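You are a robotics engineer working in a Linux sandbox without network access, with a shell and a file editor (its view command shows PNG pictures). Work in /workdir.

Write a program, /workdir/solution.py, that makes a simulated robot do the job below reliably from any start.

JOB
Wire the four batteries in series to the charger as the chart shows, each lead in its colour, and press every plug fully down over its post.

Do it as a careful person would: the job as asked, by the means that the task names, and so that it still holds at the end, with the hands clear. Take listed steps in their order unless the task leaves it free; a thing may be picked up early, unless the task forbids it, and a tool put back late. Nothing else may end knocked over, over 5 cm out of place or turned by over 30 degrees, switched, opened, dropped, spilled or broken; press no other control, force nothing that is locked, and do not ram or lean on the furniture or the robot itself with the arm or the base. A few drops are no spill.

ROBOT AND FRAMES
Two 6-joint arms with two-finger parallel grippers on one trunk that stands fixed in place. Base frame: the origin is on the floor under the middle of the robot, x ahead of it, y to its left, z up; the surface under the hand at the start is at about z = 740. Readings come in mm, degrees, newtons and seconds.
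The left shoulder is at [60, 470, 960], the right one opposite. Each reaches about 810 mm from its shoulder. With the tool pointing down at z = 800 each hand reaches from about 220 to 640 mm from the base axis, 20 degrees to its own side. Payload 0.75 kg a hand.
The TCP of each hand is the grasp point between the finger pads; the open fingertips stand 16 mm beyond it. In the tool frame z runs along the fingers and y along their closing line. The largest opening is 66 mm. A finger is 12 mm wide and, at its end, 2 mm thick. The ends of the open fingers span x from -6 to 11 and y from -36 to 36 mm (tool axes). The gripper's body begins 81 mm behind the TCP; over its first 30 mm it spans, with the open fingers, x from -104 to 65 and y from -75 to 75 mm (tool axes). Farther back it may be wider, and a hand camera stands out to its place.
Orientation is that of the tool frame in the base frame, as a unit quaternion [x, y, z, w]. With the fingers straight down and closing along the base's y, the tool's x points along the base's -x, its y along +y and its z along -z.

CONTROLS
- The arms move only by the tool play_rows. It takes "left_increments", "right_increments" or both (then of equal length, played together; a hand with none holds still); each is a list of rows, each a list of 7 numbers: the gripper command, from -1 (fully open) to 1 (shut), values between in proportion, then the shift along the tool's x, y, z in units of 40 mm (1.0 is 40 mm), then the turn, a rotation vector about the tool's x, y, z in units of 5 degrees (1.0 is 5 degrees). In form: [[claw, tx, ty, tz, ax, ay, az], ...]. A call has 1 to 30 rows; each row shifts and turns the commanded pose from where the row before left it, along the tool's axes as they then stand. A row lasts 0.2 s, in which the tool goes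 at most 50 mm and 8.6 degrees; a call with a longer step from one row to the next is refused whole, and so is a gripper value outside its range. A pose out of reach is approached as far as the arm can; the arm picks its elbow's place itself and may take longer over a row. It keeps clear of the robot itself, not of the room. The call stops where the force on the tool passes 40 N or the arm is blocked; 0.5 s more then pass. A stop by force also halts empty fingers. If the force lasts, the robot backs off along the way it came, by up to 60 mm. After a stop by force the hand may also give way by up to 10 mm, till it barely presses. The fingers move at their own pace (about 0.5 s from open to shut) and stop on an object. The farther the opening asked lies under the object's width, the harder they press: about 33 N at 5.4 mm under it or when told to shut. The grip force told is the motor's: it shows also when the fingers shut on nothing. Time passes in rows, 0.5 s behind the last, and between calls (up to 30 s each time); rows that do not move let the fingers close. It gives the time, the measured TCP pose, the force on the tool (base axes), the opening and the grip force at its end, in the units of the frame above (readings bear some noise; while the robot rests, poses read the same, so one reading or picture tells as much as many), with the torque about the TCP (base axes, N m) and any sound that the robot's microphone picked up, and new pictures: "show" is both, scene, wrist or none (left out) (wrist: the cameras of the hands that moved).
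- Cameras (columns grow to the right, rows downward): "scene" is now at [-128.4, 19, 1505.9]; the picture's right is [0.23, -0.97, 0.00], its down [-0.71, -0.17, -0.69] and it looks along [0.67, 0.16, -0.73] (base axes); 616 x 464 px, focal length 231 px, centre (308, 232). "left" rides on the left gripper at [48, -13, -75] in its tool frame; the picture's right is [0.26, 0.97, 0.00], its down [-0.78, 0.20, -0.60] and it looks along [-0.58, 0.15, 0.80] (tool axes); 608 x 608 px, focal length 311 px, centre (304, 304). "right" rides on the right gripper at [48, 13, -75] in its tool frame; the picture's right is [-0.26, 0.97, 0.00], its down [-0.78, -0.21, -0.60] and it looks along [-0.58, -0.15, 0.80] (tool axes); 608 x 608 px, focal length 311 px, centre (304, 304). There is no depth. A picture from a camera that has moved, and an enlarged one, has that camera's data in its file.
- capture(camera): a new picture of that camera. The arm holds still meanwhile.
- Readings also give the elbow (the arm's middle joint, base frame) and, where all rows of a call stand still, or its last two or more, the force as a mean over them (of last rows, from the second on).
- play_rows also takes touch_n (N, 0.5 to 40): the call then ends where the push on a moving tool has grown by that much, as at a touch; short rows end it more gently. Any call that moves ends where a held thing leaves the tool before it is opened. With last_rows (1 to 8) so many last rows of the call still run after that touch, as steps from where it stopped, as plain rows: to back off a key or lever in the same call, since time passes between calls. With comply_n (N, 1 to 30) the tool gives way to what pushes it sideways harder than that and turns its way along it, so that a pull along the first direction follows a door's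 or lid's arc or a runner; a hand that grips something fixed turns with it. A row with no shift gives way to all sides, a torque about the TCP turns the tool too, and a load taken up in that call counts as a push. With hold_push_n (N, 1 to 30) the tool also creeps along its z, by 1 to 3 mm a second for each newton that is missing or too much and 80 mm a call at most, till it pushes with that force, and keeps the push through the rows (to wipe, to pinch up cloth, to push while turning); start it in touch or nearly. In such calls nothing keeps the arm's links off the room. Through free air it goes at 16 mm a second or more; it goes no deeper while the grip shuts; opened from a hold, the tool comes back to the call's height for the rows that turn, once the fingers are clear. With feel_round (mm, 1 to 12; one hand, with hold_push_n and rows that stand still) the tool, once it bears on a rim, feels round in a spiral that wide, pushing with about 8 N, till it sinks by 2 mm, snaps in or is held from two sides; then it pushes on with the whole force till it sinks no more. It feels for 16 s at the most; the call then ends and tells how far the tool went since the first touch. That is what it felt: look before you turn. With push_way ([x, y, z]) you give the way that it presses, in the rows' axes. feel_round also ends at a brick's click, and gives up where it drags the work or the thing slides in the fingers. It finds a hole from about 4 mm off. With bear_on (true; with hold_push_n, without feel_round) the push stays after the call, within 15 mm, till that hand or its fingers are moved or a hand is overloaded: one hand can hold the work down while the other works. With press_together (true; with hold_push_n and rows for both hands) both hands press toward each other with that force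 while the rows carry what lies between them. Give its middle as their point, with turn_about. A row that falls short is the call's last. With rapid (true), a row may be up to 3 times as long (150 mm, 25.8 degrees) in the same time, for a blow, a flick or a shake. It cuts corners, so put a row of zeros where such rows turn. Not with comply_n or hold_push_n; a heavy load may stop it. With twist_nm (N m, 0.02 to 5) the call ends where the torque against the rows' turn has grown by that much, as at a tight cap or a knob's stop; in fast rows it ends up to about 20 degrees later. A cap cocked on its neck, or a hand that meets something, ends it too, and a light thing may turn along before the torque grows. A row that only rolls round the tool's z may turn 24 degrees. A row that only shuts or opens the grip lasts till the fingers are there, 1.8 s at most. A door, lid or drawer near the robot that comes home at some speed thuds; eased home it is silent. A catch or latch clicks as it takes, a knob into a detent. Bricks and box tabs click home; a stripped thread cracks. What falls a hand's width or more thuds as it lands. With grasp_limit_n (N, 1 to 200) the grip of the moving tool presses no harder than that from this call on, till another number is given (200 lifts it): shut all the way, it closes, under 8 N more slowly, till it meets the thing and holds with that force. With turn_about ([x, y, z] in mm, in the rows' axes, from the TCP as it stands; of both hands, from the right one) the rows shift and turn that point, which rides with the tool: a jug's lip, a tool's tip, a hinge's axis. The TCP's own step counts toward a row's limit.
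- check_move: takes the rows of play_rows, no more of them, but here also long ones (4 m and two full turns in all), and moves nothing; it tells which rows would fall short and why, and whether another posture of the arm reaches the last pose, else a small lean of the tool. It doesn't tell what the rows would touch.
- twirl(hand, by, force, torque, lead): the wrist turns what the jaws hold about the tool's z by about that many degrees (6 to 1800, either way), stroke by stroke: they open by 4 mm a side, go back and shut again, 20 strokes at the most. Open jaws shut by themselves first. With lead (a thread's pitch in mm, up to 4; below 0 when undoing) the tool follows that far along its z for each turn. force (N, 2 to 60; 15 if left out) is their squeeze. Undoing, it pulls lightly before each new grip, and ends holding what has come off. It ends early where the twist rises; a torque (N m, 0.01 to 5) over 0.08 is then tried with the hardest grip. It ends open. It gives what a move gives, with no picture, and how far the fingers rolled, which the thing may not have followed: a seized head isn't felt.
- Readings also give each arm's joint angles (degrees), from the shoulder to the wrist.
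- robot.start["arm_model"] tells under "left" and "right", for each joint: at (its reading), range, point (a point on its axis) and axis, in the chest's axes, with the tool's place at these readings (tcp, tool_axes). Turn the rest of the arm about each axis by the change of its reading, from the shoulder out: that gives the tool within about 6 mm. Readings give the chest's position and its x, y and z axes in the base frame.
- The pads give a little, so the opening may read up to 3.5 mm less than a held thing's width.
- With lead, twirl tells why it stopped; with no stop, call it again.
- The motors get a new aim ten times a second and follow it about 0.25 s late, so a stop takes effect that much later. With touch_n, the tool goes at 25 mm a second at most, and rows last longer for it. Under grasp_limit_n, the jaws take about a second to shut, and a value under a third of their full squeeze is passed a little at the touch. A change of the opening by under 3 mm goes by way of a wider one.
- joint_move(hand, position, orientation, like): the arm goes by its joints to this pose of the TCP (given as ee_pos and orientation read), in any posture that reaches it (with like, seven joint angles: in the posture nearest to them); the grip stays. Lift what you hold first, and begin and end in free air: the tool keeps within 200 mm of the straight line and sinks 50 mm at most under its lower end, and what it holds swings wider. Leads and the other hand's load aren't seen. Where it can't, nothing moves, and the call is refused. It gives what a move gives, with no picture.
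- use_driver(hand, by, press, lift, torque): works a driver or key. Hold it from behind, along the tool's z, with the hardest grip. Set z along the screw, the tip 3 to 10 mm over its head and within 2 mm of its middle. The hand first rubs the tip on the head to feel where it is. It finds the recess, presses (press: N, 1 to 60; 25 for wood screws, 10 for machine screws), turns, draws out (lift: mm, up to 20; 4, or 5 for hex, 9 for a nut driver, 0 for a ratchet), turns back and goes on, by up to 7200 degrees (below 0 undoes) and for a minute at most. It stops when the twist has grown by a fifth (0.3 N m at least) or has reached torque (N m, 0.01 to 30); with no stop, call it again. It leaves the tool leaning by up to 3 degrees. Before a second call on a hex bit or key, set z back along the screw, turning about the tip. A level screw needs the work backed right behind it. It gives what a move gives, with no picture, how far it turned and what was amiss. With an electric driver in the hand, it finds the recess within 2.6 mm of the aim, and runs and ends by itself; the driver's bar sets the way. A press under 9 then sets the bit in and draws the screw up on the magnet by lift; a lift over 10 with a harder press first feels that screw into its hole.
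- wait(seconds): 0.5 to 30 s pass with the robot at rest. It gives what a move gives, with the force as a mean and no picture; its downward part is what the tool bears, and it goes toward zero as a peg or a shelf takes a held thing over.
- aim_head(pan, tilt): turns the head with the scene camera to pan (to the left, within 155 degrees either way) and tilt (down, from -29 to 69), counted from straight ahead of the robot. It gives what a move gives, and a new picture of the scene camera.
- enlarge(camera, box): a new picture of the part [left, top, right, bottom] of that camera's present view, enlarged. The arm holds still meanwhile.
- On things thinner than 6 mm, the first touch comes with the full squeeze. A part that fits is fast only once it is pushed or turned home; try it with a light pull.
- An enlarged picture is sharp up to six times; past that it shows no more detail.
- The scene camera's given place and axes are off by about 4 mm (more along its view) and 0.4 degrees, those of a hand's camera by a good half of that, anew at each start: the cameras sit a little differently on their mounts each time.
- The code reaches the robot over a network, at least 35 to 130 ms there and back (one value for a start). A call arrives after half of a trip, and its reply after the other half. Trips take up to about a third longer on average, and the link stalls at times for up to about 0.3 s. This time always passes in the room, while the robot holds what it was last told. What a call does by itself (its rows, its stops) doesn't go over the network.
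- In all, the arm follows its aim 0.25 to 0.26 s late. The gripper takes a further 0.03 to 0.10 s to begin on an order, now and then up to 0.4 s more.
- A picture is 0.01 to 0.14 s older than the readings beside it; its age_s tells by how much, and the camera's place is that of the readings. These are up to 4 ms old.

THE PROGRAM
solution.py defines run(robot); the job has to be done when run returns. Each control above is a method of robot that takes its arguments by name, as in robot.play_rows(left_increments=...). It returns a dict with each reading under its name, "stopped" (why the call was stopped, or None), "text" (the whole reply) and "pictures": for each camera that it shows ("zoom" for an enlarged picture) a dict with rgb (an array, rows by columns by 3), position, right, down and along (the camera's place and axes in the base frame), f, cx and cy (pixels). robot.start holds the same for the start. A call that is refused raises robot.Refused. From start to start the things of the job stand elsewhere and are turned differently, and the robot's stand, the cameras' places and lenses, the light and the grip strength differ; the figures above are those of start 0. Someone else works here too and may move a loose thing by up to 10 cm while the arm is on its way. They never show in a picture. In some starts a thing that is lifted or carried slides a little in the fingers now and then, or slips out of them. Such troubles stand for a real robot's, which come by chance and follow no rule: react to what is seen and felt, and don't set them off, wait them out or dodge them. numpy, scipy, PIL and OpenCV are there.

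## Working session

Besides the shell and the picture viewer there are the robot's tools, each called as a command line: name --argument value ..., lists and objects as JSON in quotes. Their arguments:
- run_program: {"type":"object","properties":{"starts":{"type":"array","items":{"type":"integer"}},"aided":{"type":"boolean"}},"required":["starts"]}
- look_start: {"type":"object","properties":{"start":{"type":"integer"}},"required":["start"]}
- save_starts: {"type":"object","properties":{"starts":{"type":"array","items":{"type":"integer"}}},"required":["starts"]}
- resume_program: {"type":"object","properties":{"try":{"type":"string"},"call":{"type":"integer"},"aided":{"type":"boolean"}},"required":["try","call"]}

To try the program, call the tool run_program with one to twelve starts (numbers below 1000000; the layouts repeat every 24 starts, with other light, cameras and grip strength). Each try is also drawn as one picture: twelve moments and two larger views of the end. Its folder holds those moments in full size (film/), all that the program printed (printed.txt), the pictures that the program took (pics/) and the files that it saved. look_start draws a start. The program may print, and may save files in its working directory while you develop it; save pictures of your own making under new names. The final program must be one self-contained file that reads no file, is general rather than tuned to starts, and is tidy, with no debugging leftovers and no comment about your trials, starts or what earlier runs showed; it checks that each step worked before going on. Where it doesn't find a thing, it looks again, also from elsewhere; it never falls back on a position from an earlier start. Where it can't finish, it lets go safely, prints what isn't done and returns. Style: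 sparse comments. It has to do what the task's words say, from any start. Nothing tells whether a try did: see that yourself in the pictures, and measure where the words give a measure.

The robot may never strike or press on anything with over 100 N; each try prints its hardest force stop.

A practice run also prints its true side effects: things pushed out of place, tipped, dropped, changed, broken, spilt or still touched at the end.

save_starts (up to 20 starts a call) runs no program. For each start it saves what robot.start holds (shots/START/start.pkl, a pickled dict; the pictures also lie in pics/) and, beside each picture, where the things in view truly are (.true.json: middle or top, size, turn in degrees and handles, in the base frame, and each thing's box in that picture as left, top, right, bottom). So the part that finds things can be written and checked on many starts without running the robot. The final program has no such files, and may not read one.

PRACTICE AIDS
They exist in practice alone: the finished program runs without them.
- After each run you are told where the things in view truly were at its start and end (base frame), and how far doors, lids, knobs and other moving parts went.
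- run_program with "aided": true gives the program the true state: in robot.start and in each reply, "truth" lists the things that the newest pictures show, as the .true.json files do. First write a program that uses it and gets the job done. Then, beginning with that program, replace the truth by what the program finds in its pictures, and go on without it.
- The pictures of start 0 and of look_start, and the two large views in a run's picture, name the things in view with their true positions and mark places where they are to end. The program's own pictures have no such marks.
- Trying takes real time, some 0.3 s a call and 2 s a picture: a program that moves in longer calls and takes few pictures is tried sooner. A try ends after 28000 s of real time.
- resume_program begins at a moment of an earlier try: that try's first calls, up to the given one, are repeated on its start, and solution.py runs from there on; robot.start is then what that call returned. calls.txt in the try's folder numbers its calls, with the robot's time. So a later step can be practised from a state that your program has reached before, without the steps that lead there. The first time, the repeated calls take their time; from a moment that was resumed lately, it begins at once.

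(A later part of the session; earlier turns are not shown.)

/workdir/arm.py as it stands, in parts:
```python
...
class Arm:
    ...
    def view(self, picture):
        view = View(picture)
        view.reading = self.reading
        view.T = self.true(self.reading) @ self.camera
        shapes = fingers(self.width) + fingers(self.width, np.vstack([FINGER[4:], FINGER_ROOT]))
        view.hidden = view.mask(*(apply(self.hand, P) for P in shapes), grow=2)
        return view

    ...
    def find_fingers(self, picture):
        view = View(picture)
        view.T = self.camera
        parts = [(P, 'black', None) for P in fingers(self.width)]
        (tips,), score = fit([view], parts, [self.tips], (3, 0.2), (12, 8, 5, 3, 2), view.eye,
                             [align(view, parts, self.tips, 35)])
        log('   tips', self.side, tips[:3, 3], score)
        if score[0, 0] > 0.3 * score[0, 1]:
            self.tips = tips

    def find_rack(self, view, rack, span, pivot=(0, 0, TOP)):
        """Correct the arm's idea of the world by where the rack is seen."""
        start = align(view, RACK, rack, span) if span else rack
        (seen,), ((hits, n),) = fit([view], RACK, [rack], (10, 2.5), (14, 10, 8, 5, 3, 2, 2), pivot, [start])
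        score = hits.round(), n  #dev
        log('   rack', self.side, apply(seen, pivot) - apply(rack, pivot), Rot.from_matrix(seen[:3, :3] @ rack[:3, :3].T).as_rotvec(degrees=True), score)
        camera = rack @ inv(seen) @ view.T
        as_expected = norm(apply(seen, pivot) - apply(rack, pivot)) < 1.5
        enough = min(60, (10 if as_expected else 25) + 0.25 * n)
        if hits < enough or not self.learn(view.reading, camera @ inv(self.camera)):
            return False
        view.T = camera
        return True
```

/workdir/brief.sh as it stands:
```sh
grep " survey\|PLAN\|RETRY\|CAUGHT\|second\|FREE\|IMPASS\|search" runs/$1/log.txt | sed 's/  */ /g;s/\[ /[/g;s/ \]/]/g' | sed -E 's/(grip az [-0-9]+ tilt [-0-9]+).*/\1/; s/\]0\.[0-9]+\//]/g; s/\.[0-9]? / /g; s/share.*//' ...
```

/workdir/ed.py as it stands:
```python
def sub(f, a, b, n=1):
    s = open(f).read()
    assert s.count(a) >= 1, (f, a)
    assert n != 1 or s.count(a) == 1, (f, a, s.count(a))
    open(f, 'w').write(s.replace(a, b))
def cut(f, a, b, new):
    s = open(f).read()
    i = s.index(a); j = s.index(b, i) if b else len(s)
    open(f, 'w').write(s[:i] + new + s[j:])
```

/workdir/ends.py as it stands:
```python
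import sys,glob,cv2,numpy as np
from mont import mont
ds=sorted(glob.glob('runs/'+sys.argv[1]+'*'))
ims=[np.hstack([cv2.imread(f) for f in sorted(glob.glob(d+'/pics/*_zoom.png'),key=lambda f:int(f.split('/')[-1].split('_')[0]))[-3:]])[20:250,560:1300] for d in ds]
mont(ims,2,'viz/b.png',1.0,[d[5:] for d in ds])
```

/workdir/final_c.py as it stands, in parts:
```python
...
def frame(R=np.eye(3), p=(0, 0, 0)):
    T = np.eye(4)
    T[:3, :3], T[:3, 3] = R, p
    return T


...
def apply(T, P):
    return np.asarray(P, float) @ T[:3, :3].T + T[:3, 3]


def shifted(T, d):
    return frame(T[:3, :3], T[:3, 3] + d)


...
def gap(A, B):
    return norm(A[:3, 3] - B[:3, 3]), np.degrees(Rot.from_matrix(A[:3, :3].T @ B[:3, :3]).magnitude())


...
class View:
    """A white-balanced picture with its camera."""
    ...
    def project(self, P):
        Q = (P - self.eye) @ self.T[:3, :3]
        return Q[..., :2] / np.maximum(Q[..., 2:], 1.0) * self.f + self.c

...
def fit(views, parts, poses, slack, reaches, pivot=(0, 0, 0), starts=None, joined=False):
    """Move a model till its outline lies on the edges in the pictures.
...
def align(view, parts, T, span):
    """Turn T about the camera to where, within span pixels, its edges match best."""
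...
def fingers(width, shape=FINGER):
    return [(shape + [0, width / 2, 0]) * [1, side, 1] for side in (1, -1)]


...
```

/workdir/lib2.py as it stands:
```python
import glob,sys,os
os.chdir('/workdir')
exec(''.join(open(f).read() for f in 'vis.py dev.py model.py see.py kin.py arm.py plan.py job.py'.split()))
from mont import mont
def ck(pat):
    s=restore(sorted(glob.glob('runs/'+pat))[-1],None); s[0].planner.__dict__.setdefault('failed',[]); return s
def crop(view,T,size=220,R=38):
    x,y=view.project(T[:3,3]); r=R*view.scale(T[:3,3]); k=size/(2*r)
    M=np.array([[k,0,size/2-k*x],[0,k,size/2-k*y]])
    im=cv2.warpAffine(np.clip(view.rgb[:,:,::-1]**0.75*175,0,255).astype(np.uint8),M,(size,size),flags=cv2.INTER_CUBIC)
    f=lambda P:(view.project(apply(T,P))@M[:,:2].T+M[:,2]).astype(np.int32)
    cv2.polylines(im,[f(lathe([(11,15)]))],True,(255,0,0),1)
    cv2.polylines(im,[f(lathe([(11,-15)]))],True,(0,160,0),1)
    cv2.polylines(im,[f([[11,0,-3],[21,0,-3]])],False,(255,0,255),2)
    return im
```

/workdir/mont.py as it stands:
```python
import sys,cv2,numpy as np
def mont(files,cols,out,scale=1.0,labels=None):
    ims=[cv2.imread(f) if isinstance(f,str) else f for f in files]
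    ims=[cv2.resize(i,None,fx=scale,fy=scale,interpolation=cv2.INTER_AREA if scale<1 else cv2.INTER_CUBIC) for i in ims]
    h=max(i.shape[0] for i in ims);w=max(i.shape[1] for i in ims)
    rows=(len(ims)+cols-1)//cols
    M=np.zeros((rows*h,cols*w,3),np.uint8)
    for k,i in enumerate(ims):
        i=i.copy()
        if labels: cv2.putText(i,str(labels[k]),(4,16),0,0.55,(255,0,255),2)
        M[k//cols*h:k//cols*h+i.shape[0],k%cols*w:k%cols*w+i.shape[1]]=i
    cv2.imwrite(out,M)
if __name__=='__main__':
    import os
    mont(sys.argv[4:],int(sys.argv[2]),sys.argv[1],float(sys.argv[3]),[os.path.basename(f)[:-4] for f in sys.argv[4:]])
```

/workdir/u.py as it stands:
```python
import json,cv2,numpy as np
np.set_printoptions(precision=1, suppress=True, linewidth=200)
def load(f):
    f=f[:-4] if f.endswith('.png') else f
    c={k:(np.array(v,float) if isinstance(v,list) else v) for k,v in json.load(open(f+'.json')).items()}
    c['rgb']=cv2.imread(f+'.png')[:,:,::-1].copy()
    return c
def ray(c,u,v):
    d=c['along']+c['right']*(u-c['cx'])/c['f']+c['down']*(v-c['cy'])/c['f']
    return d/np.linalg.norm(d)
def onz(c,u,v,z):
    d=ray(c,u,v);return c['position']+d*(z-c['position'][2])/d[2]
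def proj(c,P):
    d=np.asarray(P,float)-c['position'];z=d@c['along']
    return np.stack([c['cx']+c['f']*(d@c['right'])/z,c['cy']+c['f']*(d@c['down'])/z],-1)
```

```bash
cd /workdir; grep "tips" runs/0[345]*/log.txt | sed 's/  */ /g; s/\[ /[/g' | awk -F'\\[\\[' '{split($2,a," "); printf "%.2f %s\n", a[1]/a[2], $0}' | sort -n | cut -c1-120 | head -14; ls runs/054_start2405/pics | grep png | head -5; ls shots | wc -l; sed -n '/^class View/,$p' vis.py
```

```text
0.39 runs/054_start2405/log.txt: 0 tips left [3.3 2.2 0.5] [[160.6 413. ]]
0.49 runs/038_start113/log.txt: 0 tips left [5. -1.4 0. ] [[192.5 390. ]]
0.51 runs/038_start101/log.txt: 0 tips right [7.8 2.2 -0.1] [[203.2 397. ]]
0.52 runs/053_start1011/log.txt: 0 tips left [5.1 -3. -7.7] [[202.9 387. ]]
0.57 runs/035_start62/log.txt: 0 tips left [2.4 3.5 2.1] [[231.8 404. ]]
0.57 runs/038_start107/log.txt: 0 tips right [2.4 -0.7 3.5] [[227.1 401. ]]
0.57 runs/038_start109/log.txt: 0 tips right [0.2 -2.7 4.9] [[216.5 382. ]]
0.58 runs/040_start173/log.txt: 0 tips right [1.6 -1.9 0.2] [[236.2 408. ]]
0.58 runs/041_start173/log.txt: 0 tips right [1.6 -1.9 0.2] [[236.2 408. ]]
0.58 runs/042_start173/log.txt: 0 tips right [1.6 -1.9 0.2] [[236.2 408. ]]
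0.58 runs/049_start2018/log.txt: 0 tips left [2.4 2.6 2.1] [[235.1 404. ]]
0.59 runs/038_start102/log.txt: 0 tips right [1.6 0.7 3.7] [[229.6 390. ]]
0.59 runs/053_start1008/log.txt: 0 tips left [2.6 0.9 -0.3] [[242.2 410. ]]
0.60 runs/036_start56/log.txt: 0 tips right [0.3 0.9 4. ] [[234.4 388. ]]
000_left.png
000_right.png
000_scene.png
004_scene.png
005_zoom.png
24
class View:
    """A white-balanced picture with its camera."""

    def __init__(self, pic):
        R = Rot.from_matrix(np.column_stack([pic['right'], pic['down'], pic['along']])).as_matrix()
        self.T = frame(R, pic['position'])
        self.f = float(pic['f'])
        self.c = np.array([pic['cx'], pic['cy']], float) - 0.5
        rgb = np.asarray(pic['rgb'])[:, :, :3].astype(np.float32)
        self.h, self.w = rgb.shape[:2]
        px = rgb[::4, ::4].reshape(-1, 3)
        hi, lo = px.max(1), px.min(1)
        pale = px[(hi - lo < 0.38 * hi) & (hi > 0.55 * np.percentile(hi, 90))]
        grey = np.median(pale, 0) if len(pale) > 50 else np.full(3, 150.0)
        self.rgb = rgb / grey.astype(np.float32)
        self.hidden = np.zeros((self.h, self.w), np.uint8)
        r, g, b = cv2.split(cv2.GaussianBlur(self.rgb, (0, 0), 0.7))
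        hi = np.maximum(np.maximum(r, g), b)
        level = hi + 0.08
        sat = (hi - np.minimum(np.minimum(r, g), b)) / level
        self.map = {
            'green': ramp((g - np.maximum(r, b)) / level, 0.10, 0.30),
            'red': ramp((r - np.maximum(g, b)) / level, 0.32, 0.50),
            'yellow': ramp((np.minimum(r, g) - b) / level, 0.22, 0.42) * ramp((r - g) / level, -0.15, -0.05),
            'black': ramp(hi, 0.50, 0.32) * ramp(sat, 0.38, 0.22),
            'grey': ramp(hi, 0.36, 0.52) * ramp(sat, 0.42, 0.22)}

    @property
    def eye(self):
        return self.T[:3, 3]

    def project(self, P):
        Q = (P - self.eye) @ self.T[:3, :3]
        return Q[..., :2] / np.maximum(Q[..., 2:], 1.0) * self.f + self.c

    def scale(self, p):
        return self.f / max((p - self.eye) @ self.T[:3, 2], 1.0)

    def ray(self, uv):
        d = (np.asarray(uv, float) - self.c) / self.f
        return unit(np.concatenate([d, np.ones_like(d[..., :1])], -1) @ self.T[:3, :3].T)

    def on_plane(self, uv, z):
        d = self.ray(uv)
        return self.eye + d * (z - self.eye[2]) / d[..., 2:]

    def dull(self, scale):
        """Count the highlights on black things as black, given the pixels to a millimetre."""
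        disc = cv2.getStructuringElement(cv2.MORPH_ELLIPSE, (2 * int(4 * scale) + 1,) * 2)
        closed = cv2.morphologyEx(self.map['black'] * (self.hidden == 0), cv2.MORPH_CLOSE, disc)
        self.map['black'] = np.maximum(self.map['black'], np.minimum(closed, ramp(self.rgb.max(2), 0.72, 0.58)))

    def mask(self, *bodies, grow=0):
        mask = np.zeros_like(self.hidden)
        for P in bodies:
            P = P[(P - self.eye) @ self.T[:3, 2] > 4]
            if len(P) > 2:
                hull = cv2.convexHull(np.clip(self.project(P) * 4, -2e4, 2e4).astype(np.int32))
                cv2.fillConvexPoly(mask, hull, 1, shift=2)
                if grow:
                    cv2.polylines(mask, [hull], True, 1, 2 * grow, shift=2)
        return mask


def sample(img, uv):
    uv = uv.astype(np.float32)
    return cv2.remap(img, uv[..., 0], uv[..., 1], cv2.INTER_LINEAR, borderMode=cv2.BORDER_REPLICATE)


def outline(view, P, spacing=3.0):
    """Points on the silhouette of the convex body P, and their outward normals in the picture."""
    if ((P - view.eye) @ view.T[:3, 2]).min() < 15:
        return np.zeros((0, 3)), np.zeros((0, 2))
    uv = view.project(P)
    this = cv2.convexHull(uv.astype(np.float32), returnPoints=False)[:, 0]
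    following = np.roll(this, -1)
    edge = uv[following] - uv[this]
    length = norm(edge) + 1e-9
    ends = np.cumsum(length)
    n = int(np.clip(ends[-1] / spacing, 8, 300))
    s = (np.arange(n) + 0.5) * ends[-1] / n
    k = np.searchsorted(ends, s)
    t = (1 - (ends[k] - s) / length[k])[:, None]
    points = P[this[k]] * (1 - t) + P[following[k]] * t
    normals = unit(edge[k][:, ::-1] * [1, -1])
    return points, normals * np.sign(np.sum(normals * (view.project(points) - uv[this].mean(0)), 1))[:, None]


def find_edges(view, uv, normals, inside, outside, reach):
    """Offset along each normal to the nearest step out of the inside colour, and its strength."""
    steps = np.arange(-reach - 4, reach + 5)
    grid = uv[:, None] + steps[None, :, None] * normals[:, None]

    def fall(colour):
        m = sample(view.map[colour], grid)
        return (m[:, 1:-7] + m[:, 2:-6] + m[:, 3:-5] - m[:, 5:-3] - m[:, 6:-2] - m[:, 7:-1]) / 3

    score = np.minimum(fall(inside), -fall(outside)) if outside else fall(inside)
    blocked = sample(view.hidden, grid)
    score *= (blocked[:, 1:-7] == 0) & (blocked[:, 7:-1] == 0)
    offsets = steps[4:-4]
    best = np.argmax(score * (1 - 0.4 * (offsets / (reach + 1)) ** 2), 1)
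    at = uv + offsets[best][:, None] * normals
    fine = np.arange(-3, 3.01, 0.5)
    profile = sample(view.rgb, at[:, None] + fine[None, :, None] * normals[:, None])
    slope = np.einsum('nkc,nc->nk', np.diff(profile, axis=1), profile[:, -1] - profile[:, 0])
    slope = np.maximum(slope, 0) ** 2 + 1e-12
    shift = slope @ (fine[:-1] + 0.25) / slope.sum(1)
    return offsets[best] + shift, ramp(score[np.arange(len(uv)), best], 0.3, 0.6)


def match(view, parts, T, pivot, reach, joined):
    """Edge offsets along the model's outline, their weights, and how they change with its pose."""
    found = [np.zeros((0, 8))]
    bodies = [apply(T, part[0]) for part in parts]
    for body, (_, inside, outside) in zip(bodies, parts):
        points, normals = outline(view, body)
        uv = view.project(points)
        keep = (uv > 4).all(1) & (uv < [view.w - 5, view.h - 5]).all(1)
        if keep.any():
            keep &= sample(view.hidden, uv[None])[0] == 0
        for other in bodies if joined else ():
            if other is not body:
                hull = cv2.convexHull(view.project(other).astype(np.float32))
                keep &= np.array([cv2.pointPolygonTest(hull, tuple(p), True) < -1.5 for p in uv], bool)
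        if keep.any():
            points, normals = points[keep], normals[keep]
            offset, weight = find_edges(view, uv[keep], normals, inside, outside, reach)
            q = (points - view.eye) @ view.T[:3, :3]
            push = np.column_stack([normals, -np.sum(normals * q[:, :2], 1) / q[:, 2]]) * view.f / q[:, 2:]
            push = push @ view.T[:3, :3].T
            found.append(np.column_stack([push, np.cross(points - pivot, push), offset, weight]))
    found = np.vstack(found)
    return found[:, :6], found[:, 6], found[:, 7]


def fit(views, parts, poses, slack, reaches, pivot=(0, 0, 0), starts=None, joined=False):
    """Move a model till its outline lies on the edges in the pictures.

    It has one orientation, but a place of its own in each view. slack is how far (mm, degrees) it may
    be from the given poses. Returns the new poses and, for each view, the points matched and looked for.
    """
    n = len(views)
    now = list(starts or poses)
    prior = np.diag(np.append(np.full(3 * n, slack[0]), np.radians(np.ones(3) * slack[1])) ** -2.0)
    for reach in reaches:
        centres = [apply(T, pivot) for T in now]
        terms = [match(view, parts, T, c, reach, joined) for view, T, c in zip(views, now, centres)]
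        J = np.vstack([np.hstack([np.kron(np.eye(n)[i], t[0][:, :3]), t[0][:, 3:]]) for i, t in enumerate(terms)])
        offset, weight = (np.concatenate([t[k] for t in terms]) for k in (1, 2))
        drift = np.concatenate([c - apply(T, pivot) for c, T in zip(centres, poses)]
                               + [Rot.from_matrix(now[0][:3, :3] @ poses[0][:3, :3].T).as_rotvec()])
        step = np.zeros(3 * n + 3)
        for width in reach / np.arange(1, 5):
            trust = weight / (1 + ((offset - J @ step) / max(width, 0.6)) ** 2) ** 2
            step = np.linalg.solve(J.T @ (J * trust[:, None]) + prior, J.T @ (trust * offset) - prior @ drift)
        R = Rot.from_rotvec(step[-3:]).as_matrix()
        now = [frame(R, c + d - R @ c) @ T for T, c, d in zip(now, centres, step.reshape(-1, 3))]
    hits = np.split(weight * np.exp(-(offset - J @ step) ** 2), np.cumsum([len(t[1]) for t in terms])[:-1])
    return now, np.array([[h.sum(), len(h)] for h in hits])


def align(view, parts, T, span):
    """Turn T about the camera to where, within span pixels, its edges match best."""
    size, pad = 2 * span + 1, 2 * span + 8
    soft = {name: np.pad(cv2.GaussianBlur(view.map[name], (0, 0), 1.5) * (view.hidden == 0), pad)
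            for name in {name for part in parts for name in part[1:] if name}}

    def window(name, p):
        x, y = np.round(p).astype(int) + pad - span
        return soft[name][y:y + size, x:x + size]

    score, spots = np.zeros((size, size), np.float32), []
    for P, inside, outside in parts:
        points, normals = outline(view, apply(T, P), 5)
        for p, n in zip(view.project(points), 3 * normals):
            if -span < p[0] < view.w + span and -span < p[1] < view.h + span:
                score += window(inside, p - n) * (window(outside, p + n) if outside else 1 - window(inside, p + n))
                spots.append(p)
    if not spots:
        return T
    k = np.arange(-span, span + 1) / span
    score *= 1 - 0.15 * (k[:, None] ** 2 + k[None] ** 2)
    y, x = np.unravel_index(score.argmax(), score.shape)
    middle = np.median(spots, 0)
    R = swing(view.ray(middle), view.ray(middle + [x - span, y - span]))
    return frame(R, view.eye - R @ view.eye) @ T
```

```bash
cd /workdir; cat lib.py; ls shots/1 shots/1/pics; ls runs/054_start2405/pics | head -8; cat runs/054_start2405/pics/000_left.json; cat > t58.py <<'EOF'
exec(open('lib2.py').read())
def log(*a): print(*a)
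ims=[];lab=[]
for r,i in (('054_start2405',0),('038_start101',1),('053_start1011',0),('038_start113',0),('054_start2417',0),('054_start2405',1)):
    job=ck(r+'/ck_0006_plan.pkl')[0]; arm=job.arms[i]; pic=arm.first_view._pic
    v=View(pic); v.T=arm.camera
    im=np.ascontiguousarray(np.asarray(pic['rgb'])[:,:,2::-1])
    for P in fingers(66):
        cv2.polylines(im,[cv2.convexHull((v.project(apply(arm.tips,P))*4).astype(np.int32))],True,(0,255,0),1,cv2.LINE_AA,2)
    ims.append(im); lab.append(r+' '+arm.side)
mont(ims,3,'viz/a.png',1,lab)
EOF
python3 t58.py
```

```text
import pickle,time,glob,json,os,sys
for _f in ('vis.py','model.py','see.py','kin.py','arm.py'): exec(compile(open(_f).read(),_f,'exec'))
from u import load
from mont import mont
np.set_printoptions(precision=1, suppress=True, linewidth=220)
def canvas(view,scale=1):
    return cv2.resize(np.clip(view.rgb[:,:,::-1]*170,0,255).astype(np.uint8),None,fx=scale,fy=scale,interpolation=cv2.INTER_CUBIC)
def draw(view,parts,T,scale=1,img=None,col=(255,0,255)):
    if img is None: img=canvas(view,scale)
    for P,a,b in parts:
        pts,n=outline(view,apply(T,P))
        if not len(pts): continue
        uv=view.project(pts)
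        e,w=find_edges(view,uv,n,a,b,2)
        for p,ee,ww in zip(uv,e,w):
            if abs(p).max()<3000: cv2.circle(img,tuple(np.round((p+.5)*scale-.5).astype(int)),1 if scale>1.5 else 0,(255,255,0) if ww>.5 and abs(ee)<1.5 else col,-1)
    return img
def desc(T): return 'p%s tilt %.0f boot %.0f/%.0f'%(T[:3,3],angle(T[:3,2],UP),heading(T[:3,0]),90-angle(T[:3,0],UP))
DEBUG=os.environ.get('D')
shots/1:
pics
start.pkl

shots/1/pics:
000_left.json
000_left.png
000_left.true.json
000_right.json
000_right.png
000_right.true.json
000_scene.json
000_scene.png
000_scene.true.json
000_left.json
000_left.png
000_right.json
000_right.png
000_scene.json
000_scene.png
004_scene.json
004_scene.png
{"position": [281.5, 120.5, 1107.7], "right": [-0.2519, 0.9676, 0.0146], "down": [0.7819, 0.1946, 0.5923], "along": [0.5702, 0.1607, -0.8056], "f": 311.4, "cx": 304.0, "cy": 304.0, "age_s": 0.03}
```

View /workdir/viz/a.png

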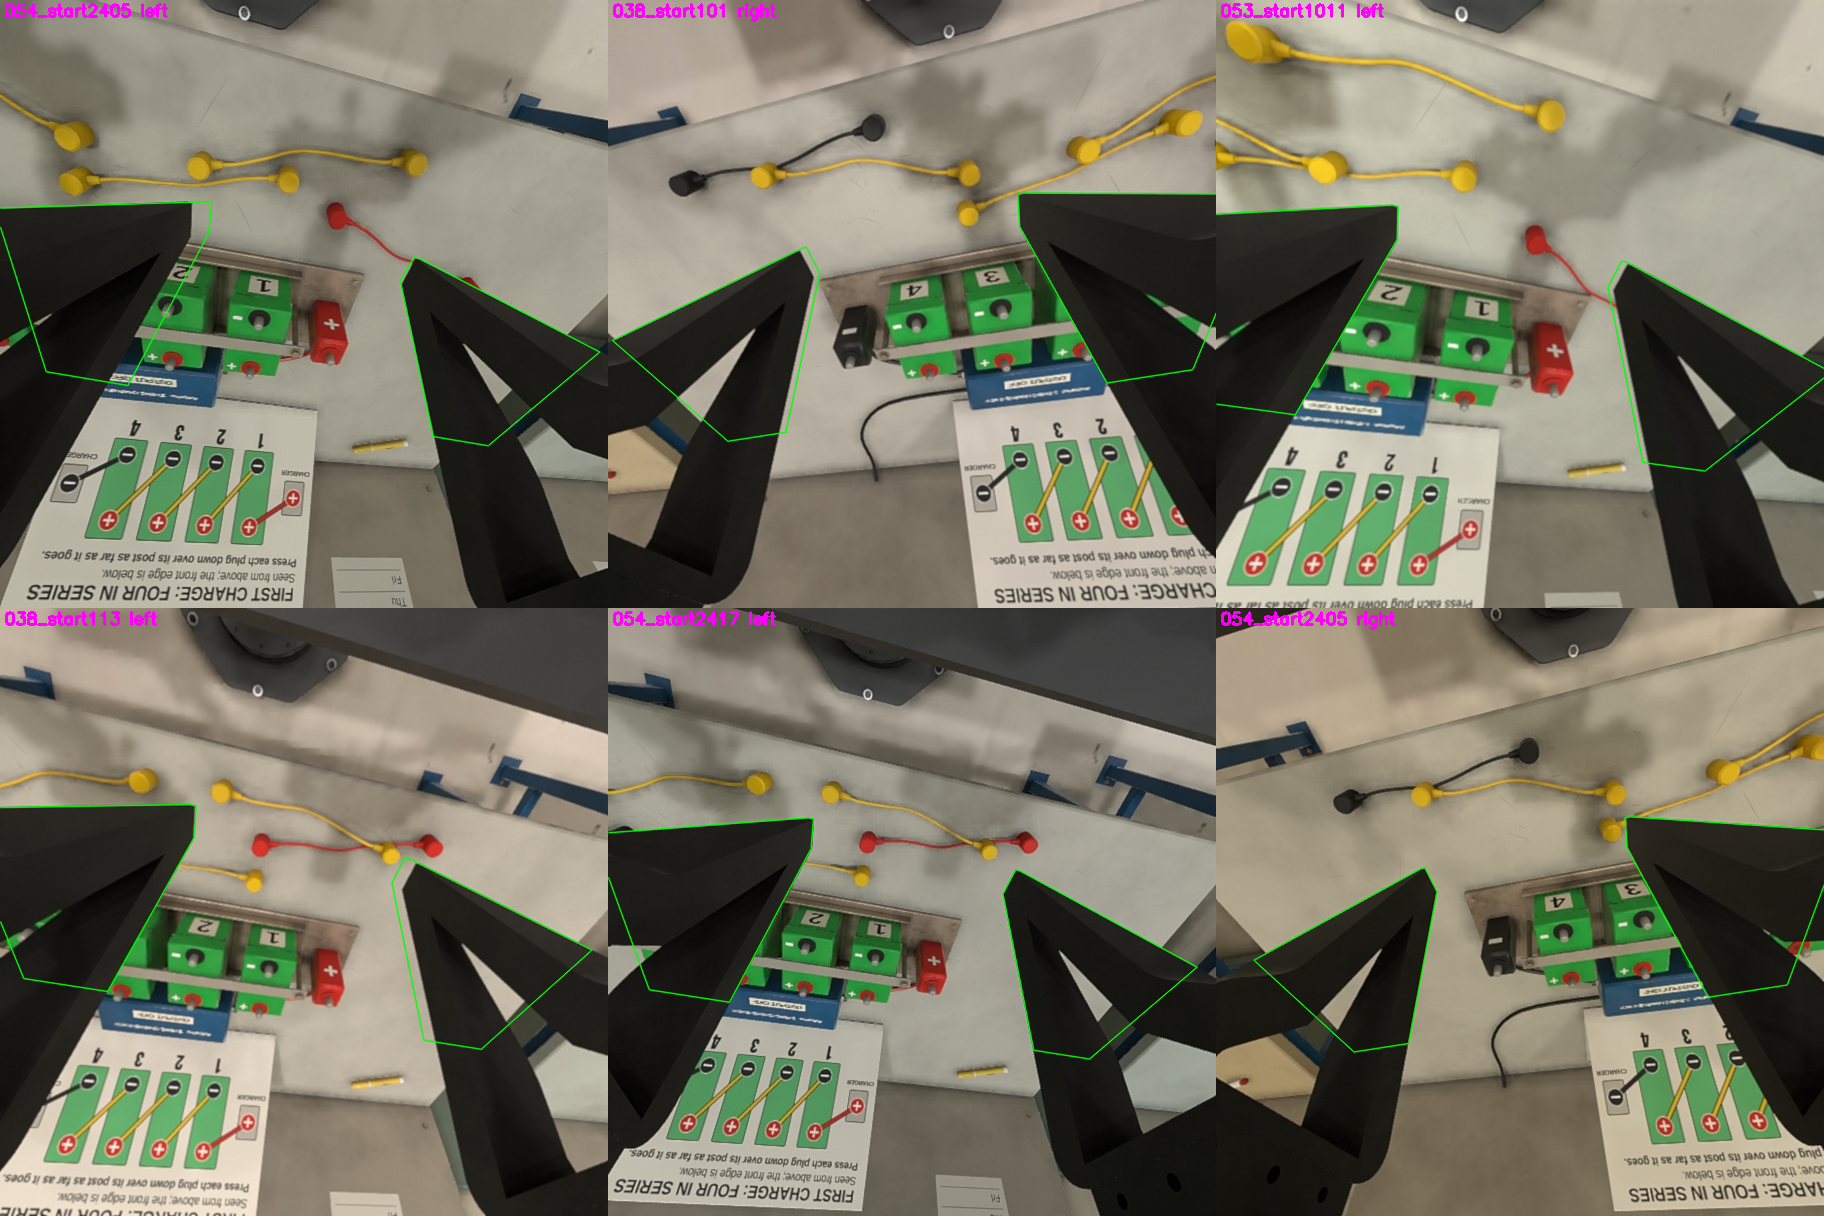

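```bash
cd /workdir; cp arm.py arm_v8.py; cat > e3.py <<'EOF'
from ed import *
cut('arm.py', "        (tips,), score = fit([view], parts, [self.tips]", "    def find_rack(self", '''        starts = [align(view, parts, shifted(self.tips, view.T[:3, 2] * depth), 45) for depth in range(-12, 13, 4)]
        fits = [fit([view], parts, [self.tips], (3, 0.2), (12, 12, 8, 5, 3, 2, 2), view.eye, [T]) for T in starts]
        (tips,), ((hits, n),) = max(fits, key=lambda found: found[1][0, 0])
        log('   tips', self.side, tips[:3, 3], '%.0f/%.0f' % (hits, n))
        if hits > 0.3 * n:
            self.tips = tips

''')
EOF
python3 e3.py; cat > t59.py <<'EOF'
exec(open('lib2.py').read())
import time
L=[]
def log(*a): L.append(a)
ims=[];lab=[];rows=[];seen=set()
for f in sorted(glob.glob('runs/0[345]*/ck_0006_plan.pkl')):
    r=f.split('/')[1]
    if r[4:] in seen: continue
    try: job=ck(f[5:])[0]
    except Exception as e: continue
    seen.add(r[4:])
    for arm in job.arms:
        pic=arm.first_view._pic; old=arm.tips.copy()
        arm.tips=frame(p=(2.8,0,0.9)); arm.reply={arm.side+'_width':66.0}; t=time.time(); arm.find_fingers(pic); t=time.time()-t
        h,n=map(float,L[-1][-1].split('/'))
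        v=View(pic); v.T=arm.camera
        im=np.ascontiguousarray(np.asarray(pic['rgb'])[:,:,2::-1])
        for P in fingers(66):
            cv2.polylines(im,[cv2.convexHull((v.project(apply(arm.tips,P))*4).astype(np.int32))],True,(0,255,0),1,cv2.LINE_AA,2)
        rows.append((h/n,r,arm.side,old[:3,3],arm.tips[:3,3],Rot.from_matrix(arm.tips[:3,:3]).as_rotvec(degrees=True),gap(old,arm.tips),pic['f'],t,im[150:500]))
rows.sort(key=lambda r:r[0])
print(len(rows), 'share', np.percentile([r[0] for r in rows],[0,5,50,95,100])*100)
for k,r in enumerate(rows):
    if k<6 or r[6][0]>1: print('%.2f'%r[0],*r[1:6],'moved %.1f mm %.1f deg'%r[6],r[7],'%.1fs'%r[8])
P=np.array([r[4] for r in rows]); print(P.mean(0),P.std(0),P.min(0),P.max(0))
sel=rows[:2]+sorted(rows,key=lambda r:-r[6][0])[:4]
mont([r[-1] for r in sel],3,'viz/a.png',1,[r[1]+r[2] for r in sel])
EOF
python3 t59.py
```

```text
94 share [56.6 59.  64.1 70.9 74.7]
0.57 038_start107 right [ 2.4 -0.7  3.5] [ 2.5 -0.7  3.4] [-0.  -0.  -0.1] moved 0.1 mm 0.0 deg 311.4 0.1s
0.57 038_start109 right [ 0.2 -2.7  4.9] [ 0.3 -2.7  4.7] [ 0.1  0.2 -0.3] moved 0.2 mm 0.0 deg 311.4 0.1s
0.57 035_start62 left [2.4 3.5 2.1] [2.7 3.4 1.4] [-0.2 -0.  -0. ] moved 0.7 mm 0.0 deg 311.4 0.1s
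0.58 049_start2018 left [2.4 2.6 2.1] [2.4 2.6 2.1] [-0.  0.  0.] moved 0.0 mm 0.0 deg 311.4 0.1s
0.59 038_start102 right [1.6 0.7 3.7] [1.7 0.8 3.4] [-0.   0.2  0.1] moved 0.4 mm 0.0 deg 311.4 0.1s
0.59 053_start1008 left [ 2.6  0.9 -0.3] [ 2.6  0.9 -0.3] [-0.3  0.   0.4] moved 0.0 mm 0.0 deg 311.4 0.1s
0.72 038_start101 right [ 7.8  2.2 -0.1] [ 9.   1.3 -3.9] [-0.1  0.2 -0.1] moved 4.0 mm 0.3 deg 311.4 0.1s
0.72 054_start2405 left [3.3 2.2 0.5] [ 5.8 -1.2 -7.4] [ 0.1 -0.  -0.2] moved 9.0 mm 0.9 deg 311.4 0.1s
0.74 038_start113 left [ 5.  -1.4  0. ] [ 7.1 -0.1 -6.2] [ 0.1 -0.1  0.4] moved 6.7 mm 0.6 deg 311.4 0.1s
0.75 053_start1011 left [ 5.1 -3.  -7.7] [  6.1  -2.3 -10.4] [-0.1  0.1  0.1] moved 3.0 mm 0.3 deg 311.4 0.1s
[3.2 0.4 0.5] [2.1 1.5 2.8] [ -2.4  -3.1 -10.4] [9.  4.2 6.4]
```

View /workdir/viz/a.png

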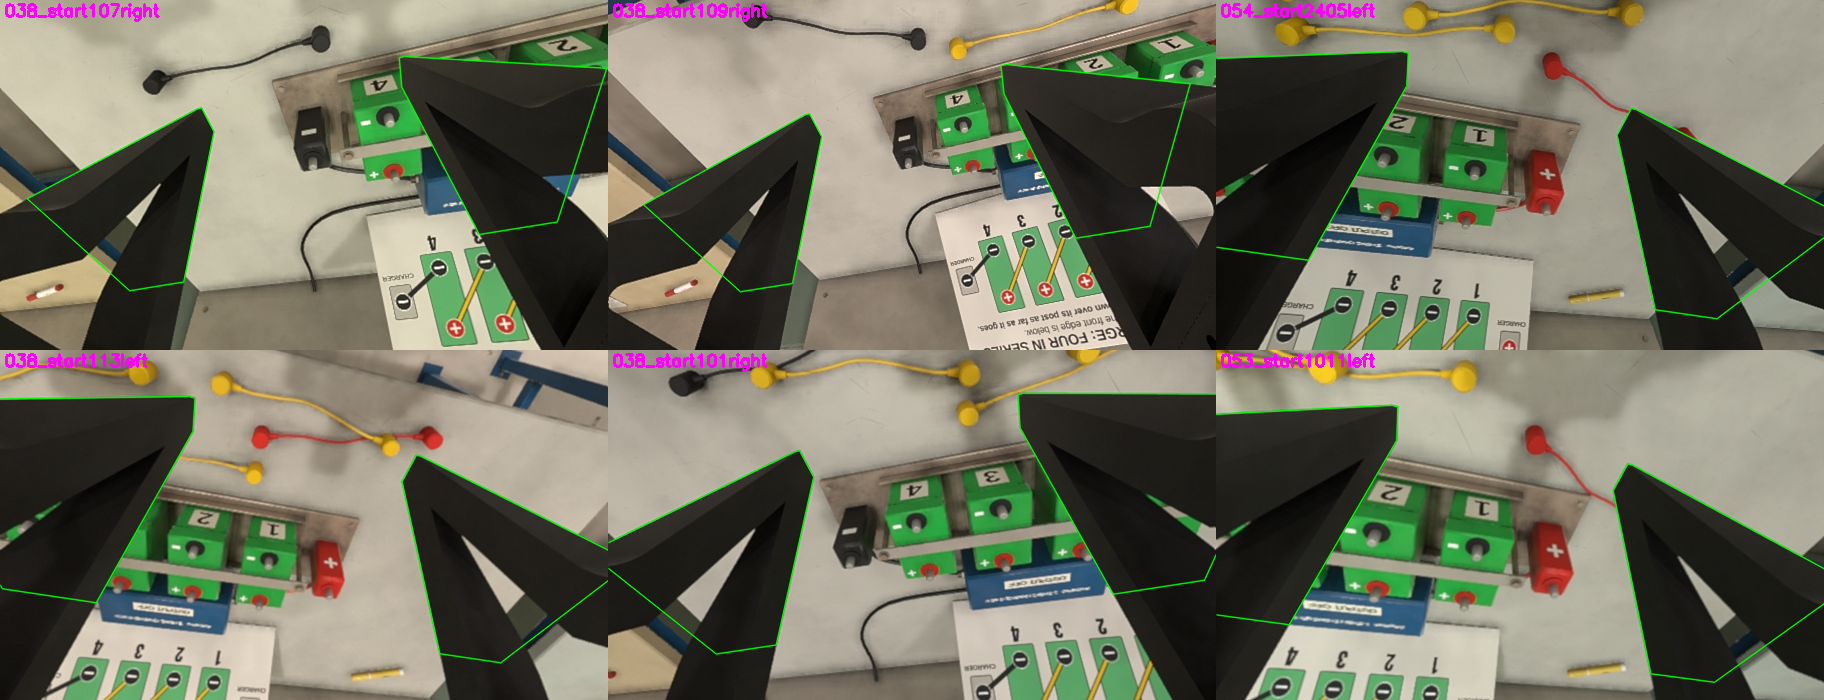

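```bash
cd /workdir; sed -i 's/for depth in range(-12, 13, 4)/for depth in range(-16, 17, 4)/' arm.py; for s in 2400 2403 2419 2423; do echo == $s; sh brief.sh 054_start$s | grep -v "survey\|FREE" | cut -c1-170; done; python3 ends.py 054
```

```text
== 2400
 6 CAUGHT yellow [408 -47 755.3] yellow [3 -3.5] 2
 6 PLAN right black p[330 -99 755.2] tilt 1 boot -68/1 -> 4 - boot -80 lay -125 cost 4 grip az 180 tilt 30
 39 PLAN right black p[459 -293 751.] tilt 90 boot -5/35 -> charger - boot 170 cost 5 grip az -120 tilt 50
 68 CAUGHT yellow [408 -47 755.4] yellow [4 2.] 0
 68 PLAN right yellow p[408 -47 755.4] tilt 2 boot -109/-0 -> [420 -200 756.] boot -110 lay -110 cost 6 grip az 100 tilt 30
 87 PLAN right yellow p[419 -198 756.2] tilt 7 boot -111/5 -> 3 - boot -100 lay -145 cost 4 grip az -160 tilt 30
 123 PLAN right yellow p[413 -169 751.] tilt 90 boot -24/-4 -> 4 + boot -180 cost 4 grip az -90 tilt 50
 154 PLAN left yellow p[388 253 755.3] tilt 2 boot -96/-0 -> 2 - boot -120 lay -165 cost 14 grip az 20 tilt 40
 187 second 26 stand 36.3
 187 PLAN right yellow p[519 40 850.] tilt 0 boot -119/0 -> 2 - boot -150 lay 165 cost 15 grip az 180 tilt 40
 222 second 18 stand 10.7
 222 PLAN left yellow p[363 54 751.] tilt 90 boot -56/-4 -> [388 -70 758.9] boot 40 cost 10 grip az -90 tilt 55
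 238 second 15 stand 10.5
 238 PLAN left yellow p[376 -76 758.6] tilt 32 boot 21/28 -> [370 -45 756.7] boot 30 cost 10 grip az -120 tilt 40
 255 PLAN right yellow p[370 -43 755.9] tilt 5 boot 33/5 -> 3 + boot 150 cost 4 grip az -80 tilt 40
 286 PLAN right yellow p[433 -104 751.] tilt 90 boot 117/17 -> [395 100 752.] boot -90 lay -90 cost 13 grip az -40 tilt 0
 305 PLAN left yellow p[397 92 751.] tilt 90 boot -89/11 -> 1 - boot 130 lay 85 cost 13 grip az -100 tilt 50
 335 second inf stand inf
 335 PLAN left yellow p[520 135 850.] tilt 0 boot 126/0 -> 1 - boot -170 lay -125 cost 4 grip az 170 tilt 40
 365 PLAN left yellow p[421 27 751.] tilt 90 boot 86/6 -> 2 + boot -180 cost 4 grip az 100 tilt 50
 397 PLAN left red p[414 371 755.5] tilt 2 boot -82/-1 -> charger + boot -180 lay -135 cost 6 grip az 160 tilt 25
 429 PLAN left red p[428 138 751.] tilt 90 boot 98/8 -> 1 + boot 170 cost 4 grip az 100 tilt 50
== 2403
 6 CAUGHT yellow [402 -27 755.2] yellow [7 -0.2] 0
 6 PLAN right yellow p[402 -27 755.2] tilt 1 boot -87/0 -> [445 -250 756.] boot -70 lay -70 cost 15 grip az 60 tilt 30
 25 PLAN right black p[390 -390 755.3] tilt 2 boot 80/-1 -> 4 - boot -100 lay -145 cost 4 grip az 180 tilt 30
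 58 PLAN right black p[400 -267 751.] tilt 90 boot 14/36 -> charger - boot -180 cost 4 grip az -130 tilt 50
 87 PLAN right yellow p[516 -455 755.6] tilt 3 boot 106/-2 -> 3 - boot -100 lay -145 cost 4 grip az 180 tilt 30
 121 PLAN right yellow p[406 -178 751.] tilt 90 boot -32/42 -> 4 + boot -130 cost 8 grip az -140 tilt 50
 160 PLAN left yellow p[385 88 755.3] tilt 2 boot -76/0 -> 2 - boot -90 lay -135 cost 10 grip az -10 tilt 40
 192 second inf stand inf
 192 PLAN left yellow p[519 33 850.] tilt 0 boot -93/0 -> 2 - boot -90 lay -135 cost 14 grip az -0 tilt 30
 225 second inf stand inf
 225 PLAN right yellow p[519 33 850.] tilt 0 boot -89/0 -> 2 - boot -160 lay -115 cost 16 grip az 170 tilt 40
 260 second 24 stand 9.0
 260 PLAN right yellow p[427 -93 751.] tilt 90 boot 97/3 -> [387 -76 758.9] boot 40 cost 9 grip az 90 tilt 55
 262 second 26 stand 9.1
 277 PLAN right yellow p[397 -77 755.6] tilt 3 boot 62/3 -> 3 + boot 170 cost 3 grip az -120 tilt 35
 308 PLAN left yellow p[318 151 755.3] tilt 1 boot -85/-0 -> 1 - boot -170 lay -125 cost 5 grip az 170 tilt 40
 338 PLAN left yellow p[415 19 751.] tilt 90 boot 93/17 -> 2 + boot 170 cost 4 grip az 110 tilt 50
 377 PLAN left red p[529 366 755.6] tilt 3 boot -115/-2 -> charger + boot -180 lay -135 cost 6 grip az 160 tilt 25
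 409 PLAN left red p[433 134 751.] tilt 90 boot 97/-7 -> 1 + boot -170 cost 5 grip az 80 tilt 50
== 2419
 6 CAUGHT red [312 89 755.1] yellow [1 -0.6] 0
 6 PLAN left red p[312 89 755.1] tilt 1 boot 82/1 -> [420 250 756.] boot 110 lay 110 cost 6 grip az -80 tilt 30
 25 PLAN right black p[409 -227 755.4] tilt 2 boot -83/1 -> charger - boot 170 lay -145 cost 11 grip az -140 tilt 30
 55 PLAN right black p[396 -316 751.] tilt 90 boot 75/-5 -> 4 - boot -110 cost 4 grip az 90 tilt 50
 86 PLAN right yellow p[348 -162 755.3] tilt 2 boot -54/1 -> 3 - boot -100 lay -145 cost 4 grip az 180 tilt 30
 120 PLAN right yellow p[386 -176 751.] tilt 90 boot -20/20 -> 4 + boot -160 cost 4 grip az -110 tilt 50
 168 PLAN left yellow p[389 114 755.5] tilt 2 boot -83/-0 -> 2 - boot -100 lay -145 cost 8 grip az -0 tilt 40
 198 PLAN right yellow p[383 -78 751.] tilt 90 boot -12/12 -> 3 + boot 170 cost 6 grip az -100 tilt 50
 229 PLAN left red p[428 274 751.] tilt 90 boot 92/32 -> [445 450 756.] boot 70 lay 70 cost 10 grip az -130 tilt 55
 249 PLAN left yellow p[445 604 751.] tilt 90 boot 112/-12 -> [395 0 752.] boot 110 lay 90 cost 13 grip az -105 tilt -75
 266 PLAN left yellow p[401 10 751.] tilt 90 boot 96/14 -> 1 - boot -170 lay -125 cost 11 grip az 100 tilt 50
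 299 second inf stand inf
 299 PLAN left yellow p[498 132 850.] tilt 0 boot 166/0 -> 1 - boot 80 lay 125 cost 15 grip az 180 tilt 30
 332 second 12 stand 13.8
 332 PLAN left yellow p[435 273 751.] tilt 90 boot 0/-10 -> [412 281 758.9] boot -40 cost 13 grip az 80 tilt 55
 346 PLAN left yellow p[411 263 757.4] tilt 16 boot -3/7 -> 2 + boot 170 cost 8 grip az 120 tilt 40
 383 PLAN left red p[370 -10 751.] tilt 90 boot -175/35 -> charger + boot 70 lay 115 cost 14 grip az -120 tilt 50
 385 PLAN right red p[370 -10 751.] tilt 90 boot -167/33 -> [395 100 756.] boot -90 lay -90 cost 11 grip az 120 tilt 50
 403 PLAN left red p[396 100 757.5] tilt 17 boot -105/13 -> charger + boot -180 lay -135 cost 6 grip az 160 tilt 25
 436 PLAN left red p[426 143 751.] tilt 90 boot 78/-18 -> 1 + boot -160 cost 5 grip az 70 tilt 50
== 2423
 6 CAUGHT yellow [374 -154 755.1] black [3 -1.2] 0
 6 PLAN right yellow p[374 -154 755.1] tilt 1 boot -59/0 -> [420 -200 756.] boot -90 lay -90 cost 5 grip az 40 tilt 30
 25 CAUGHT yellow [418 -196 758.4] black [-6 3.1] 0
 25 PLAN right yellow p[418 -196 758.4] tilt 28 boot -109/12 -> [445 -300 756.] boot -110 lay -110 cost 6 grip az 70 tilt 30
 26 CAUGHT yellow [418 -196 757.7] black [-6 3.1] 0
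 44 PLAN right black p[348 -299 755.3] tilt 1 boot 67/0 -> 4 - boot -110 lay -155 cost 8 grip az -170 tilt 30
 80 PLAN right black p[396 -239 751.] tilt 90 boot -41/1 -> charger - boot 170 cost 8 grip az -100 tilt 55
 110 PLAN left yellow p[441 140 755.3] tilt 2 boot -90/0 -> 3 - boot -90 lay -135 cost 7 grip az 20 tilt 45
 139 PLAN right yellow p[409 -174 751.] tilt 90 boot -15/55 -> 4 + boot 150 cost 5 grip az -150 tilt 50
 169 PLAN right yellow p[426 -289 751.] tilt 90 boot -131/-1 -> 2 - boot 160 lay -155 cost 17 grip az -90 tilt 50
 202 second 15 stand 14.0
 202 PLAN right yellow p[359 4 751.] tilt 90 boot 59/21 -> [340 14 759.1] boot 10 cost 14 grip az 110 tilt 65
 218 second 16 stand inf
 218 IMPASSABLE left 3 + 16.5
 218 second 18 stand inf
 218 PLAN left yellow p[510 43 850.] tilt 0 boot 158/0 -> 2 - boot -100 lay -145 cost 14 grip az 100 tilt 35
 251 PLAN right yellow p[394 -68 751.] tilt 90 boot -12/-18 -> 3 + boot 150 cost 7 grip az -70 tilt 50
 296 PLAN left red p[411 190 755.1] tilt 0 boot 79/0 -> [420 300 756.] boot 110 lay 110 cost 6 grip az -70 tilt 30
 311 PLAN left yellow p[363 135 755.1] tilt 1 boot 57/0 -> 1 - boot -170 lay -125 cost 6 grip az 160 tilt 35
 343 PLAN left yellow p[405 25 751.] tilt 90 boot 83/-13 -> 2 + boot -160 cost 4 grip az 80 tilt 55
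 382 PLAN left red p[421 297 755.7] tilt 4 boot 109/3 -> charger + boot -180 lay -135 cost 6 grip az 160 tilt 20
 416 PLAN left red p[429 147 751.] tilt 90 boot 83/7 -> 1 + boot 170 cost 4 grip az 100 tilt 50
```

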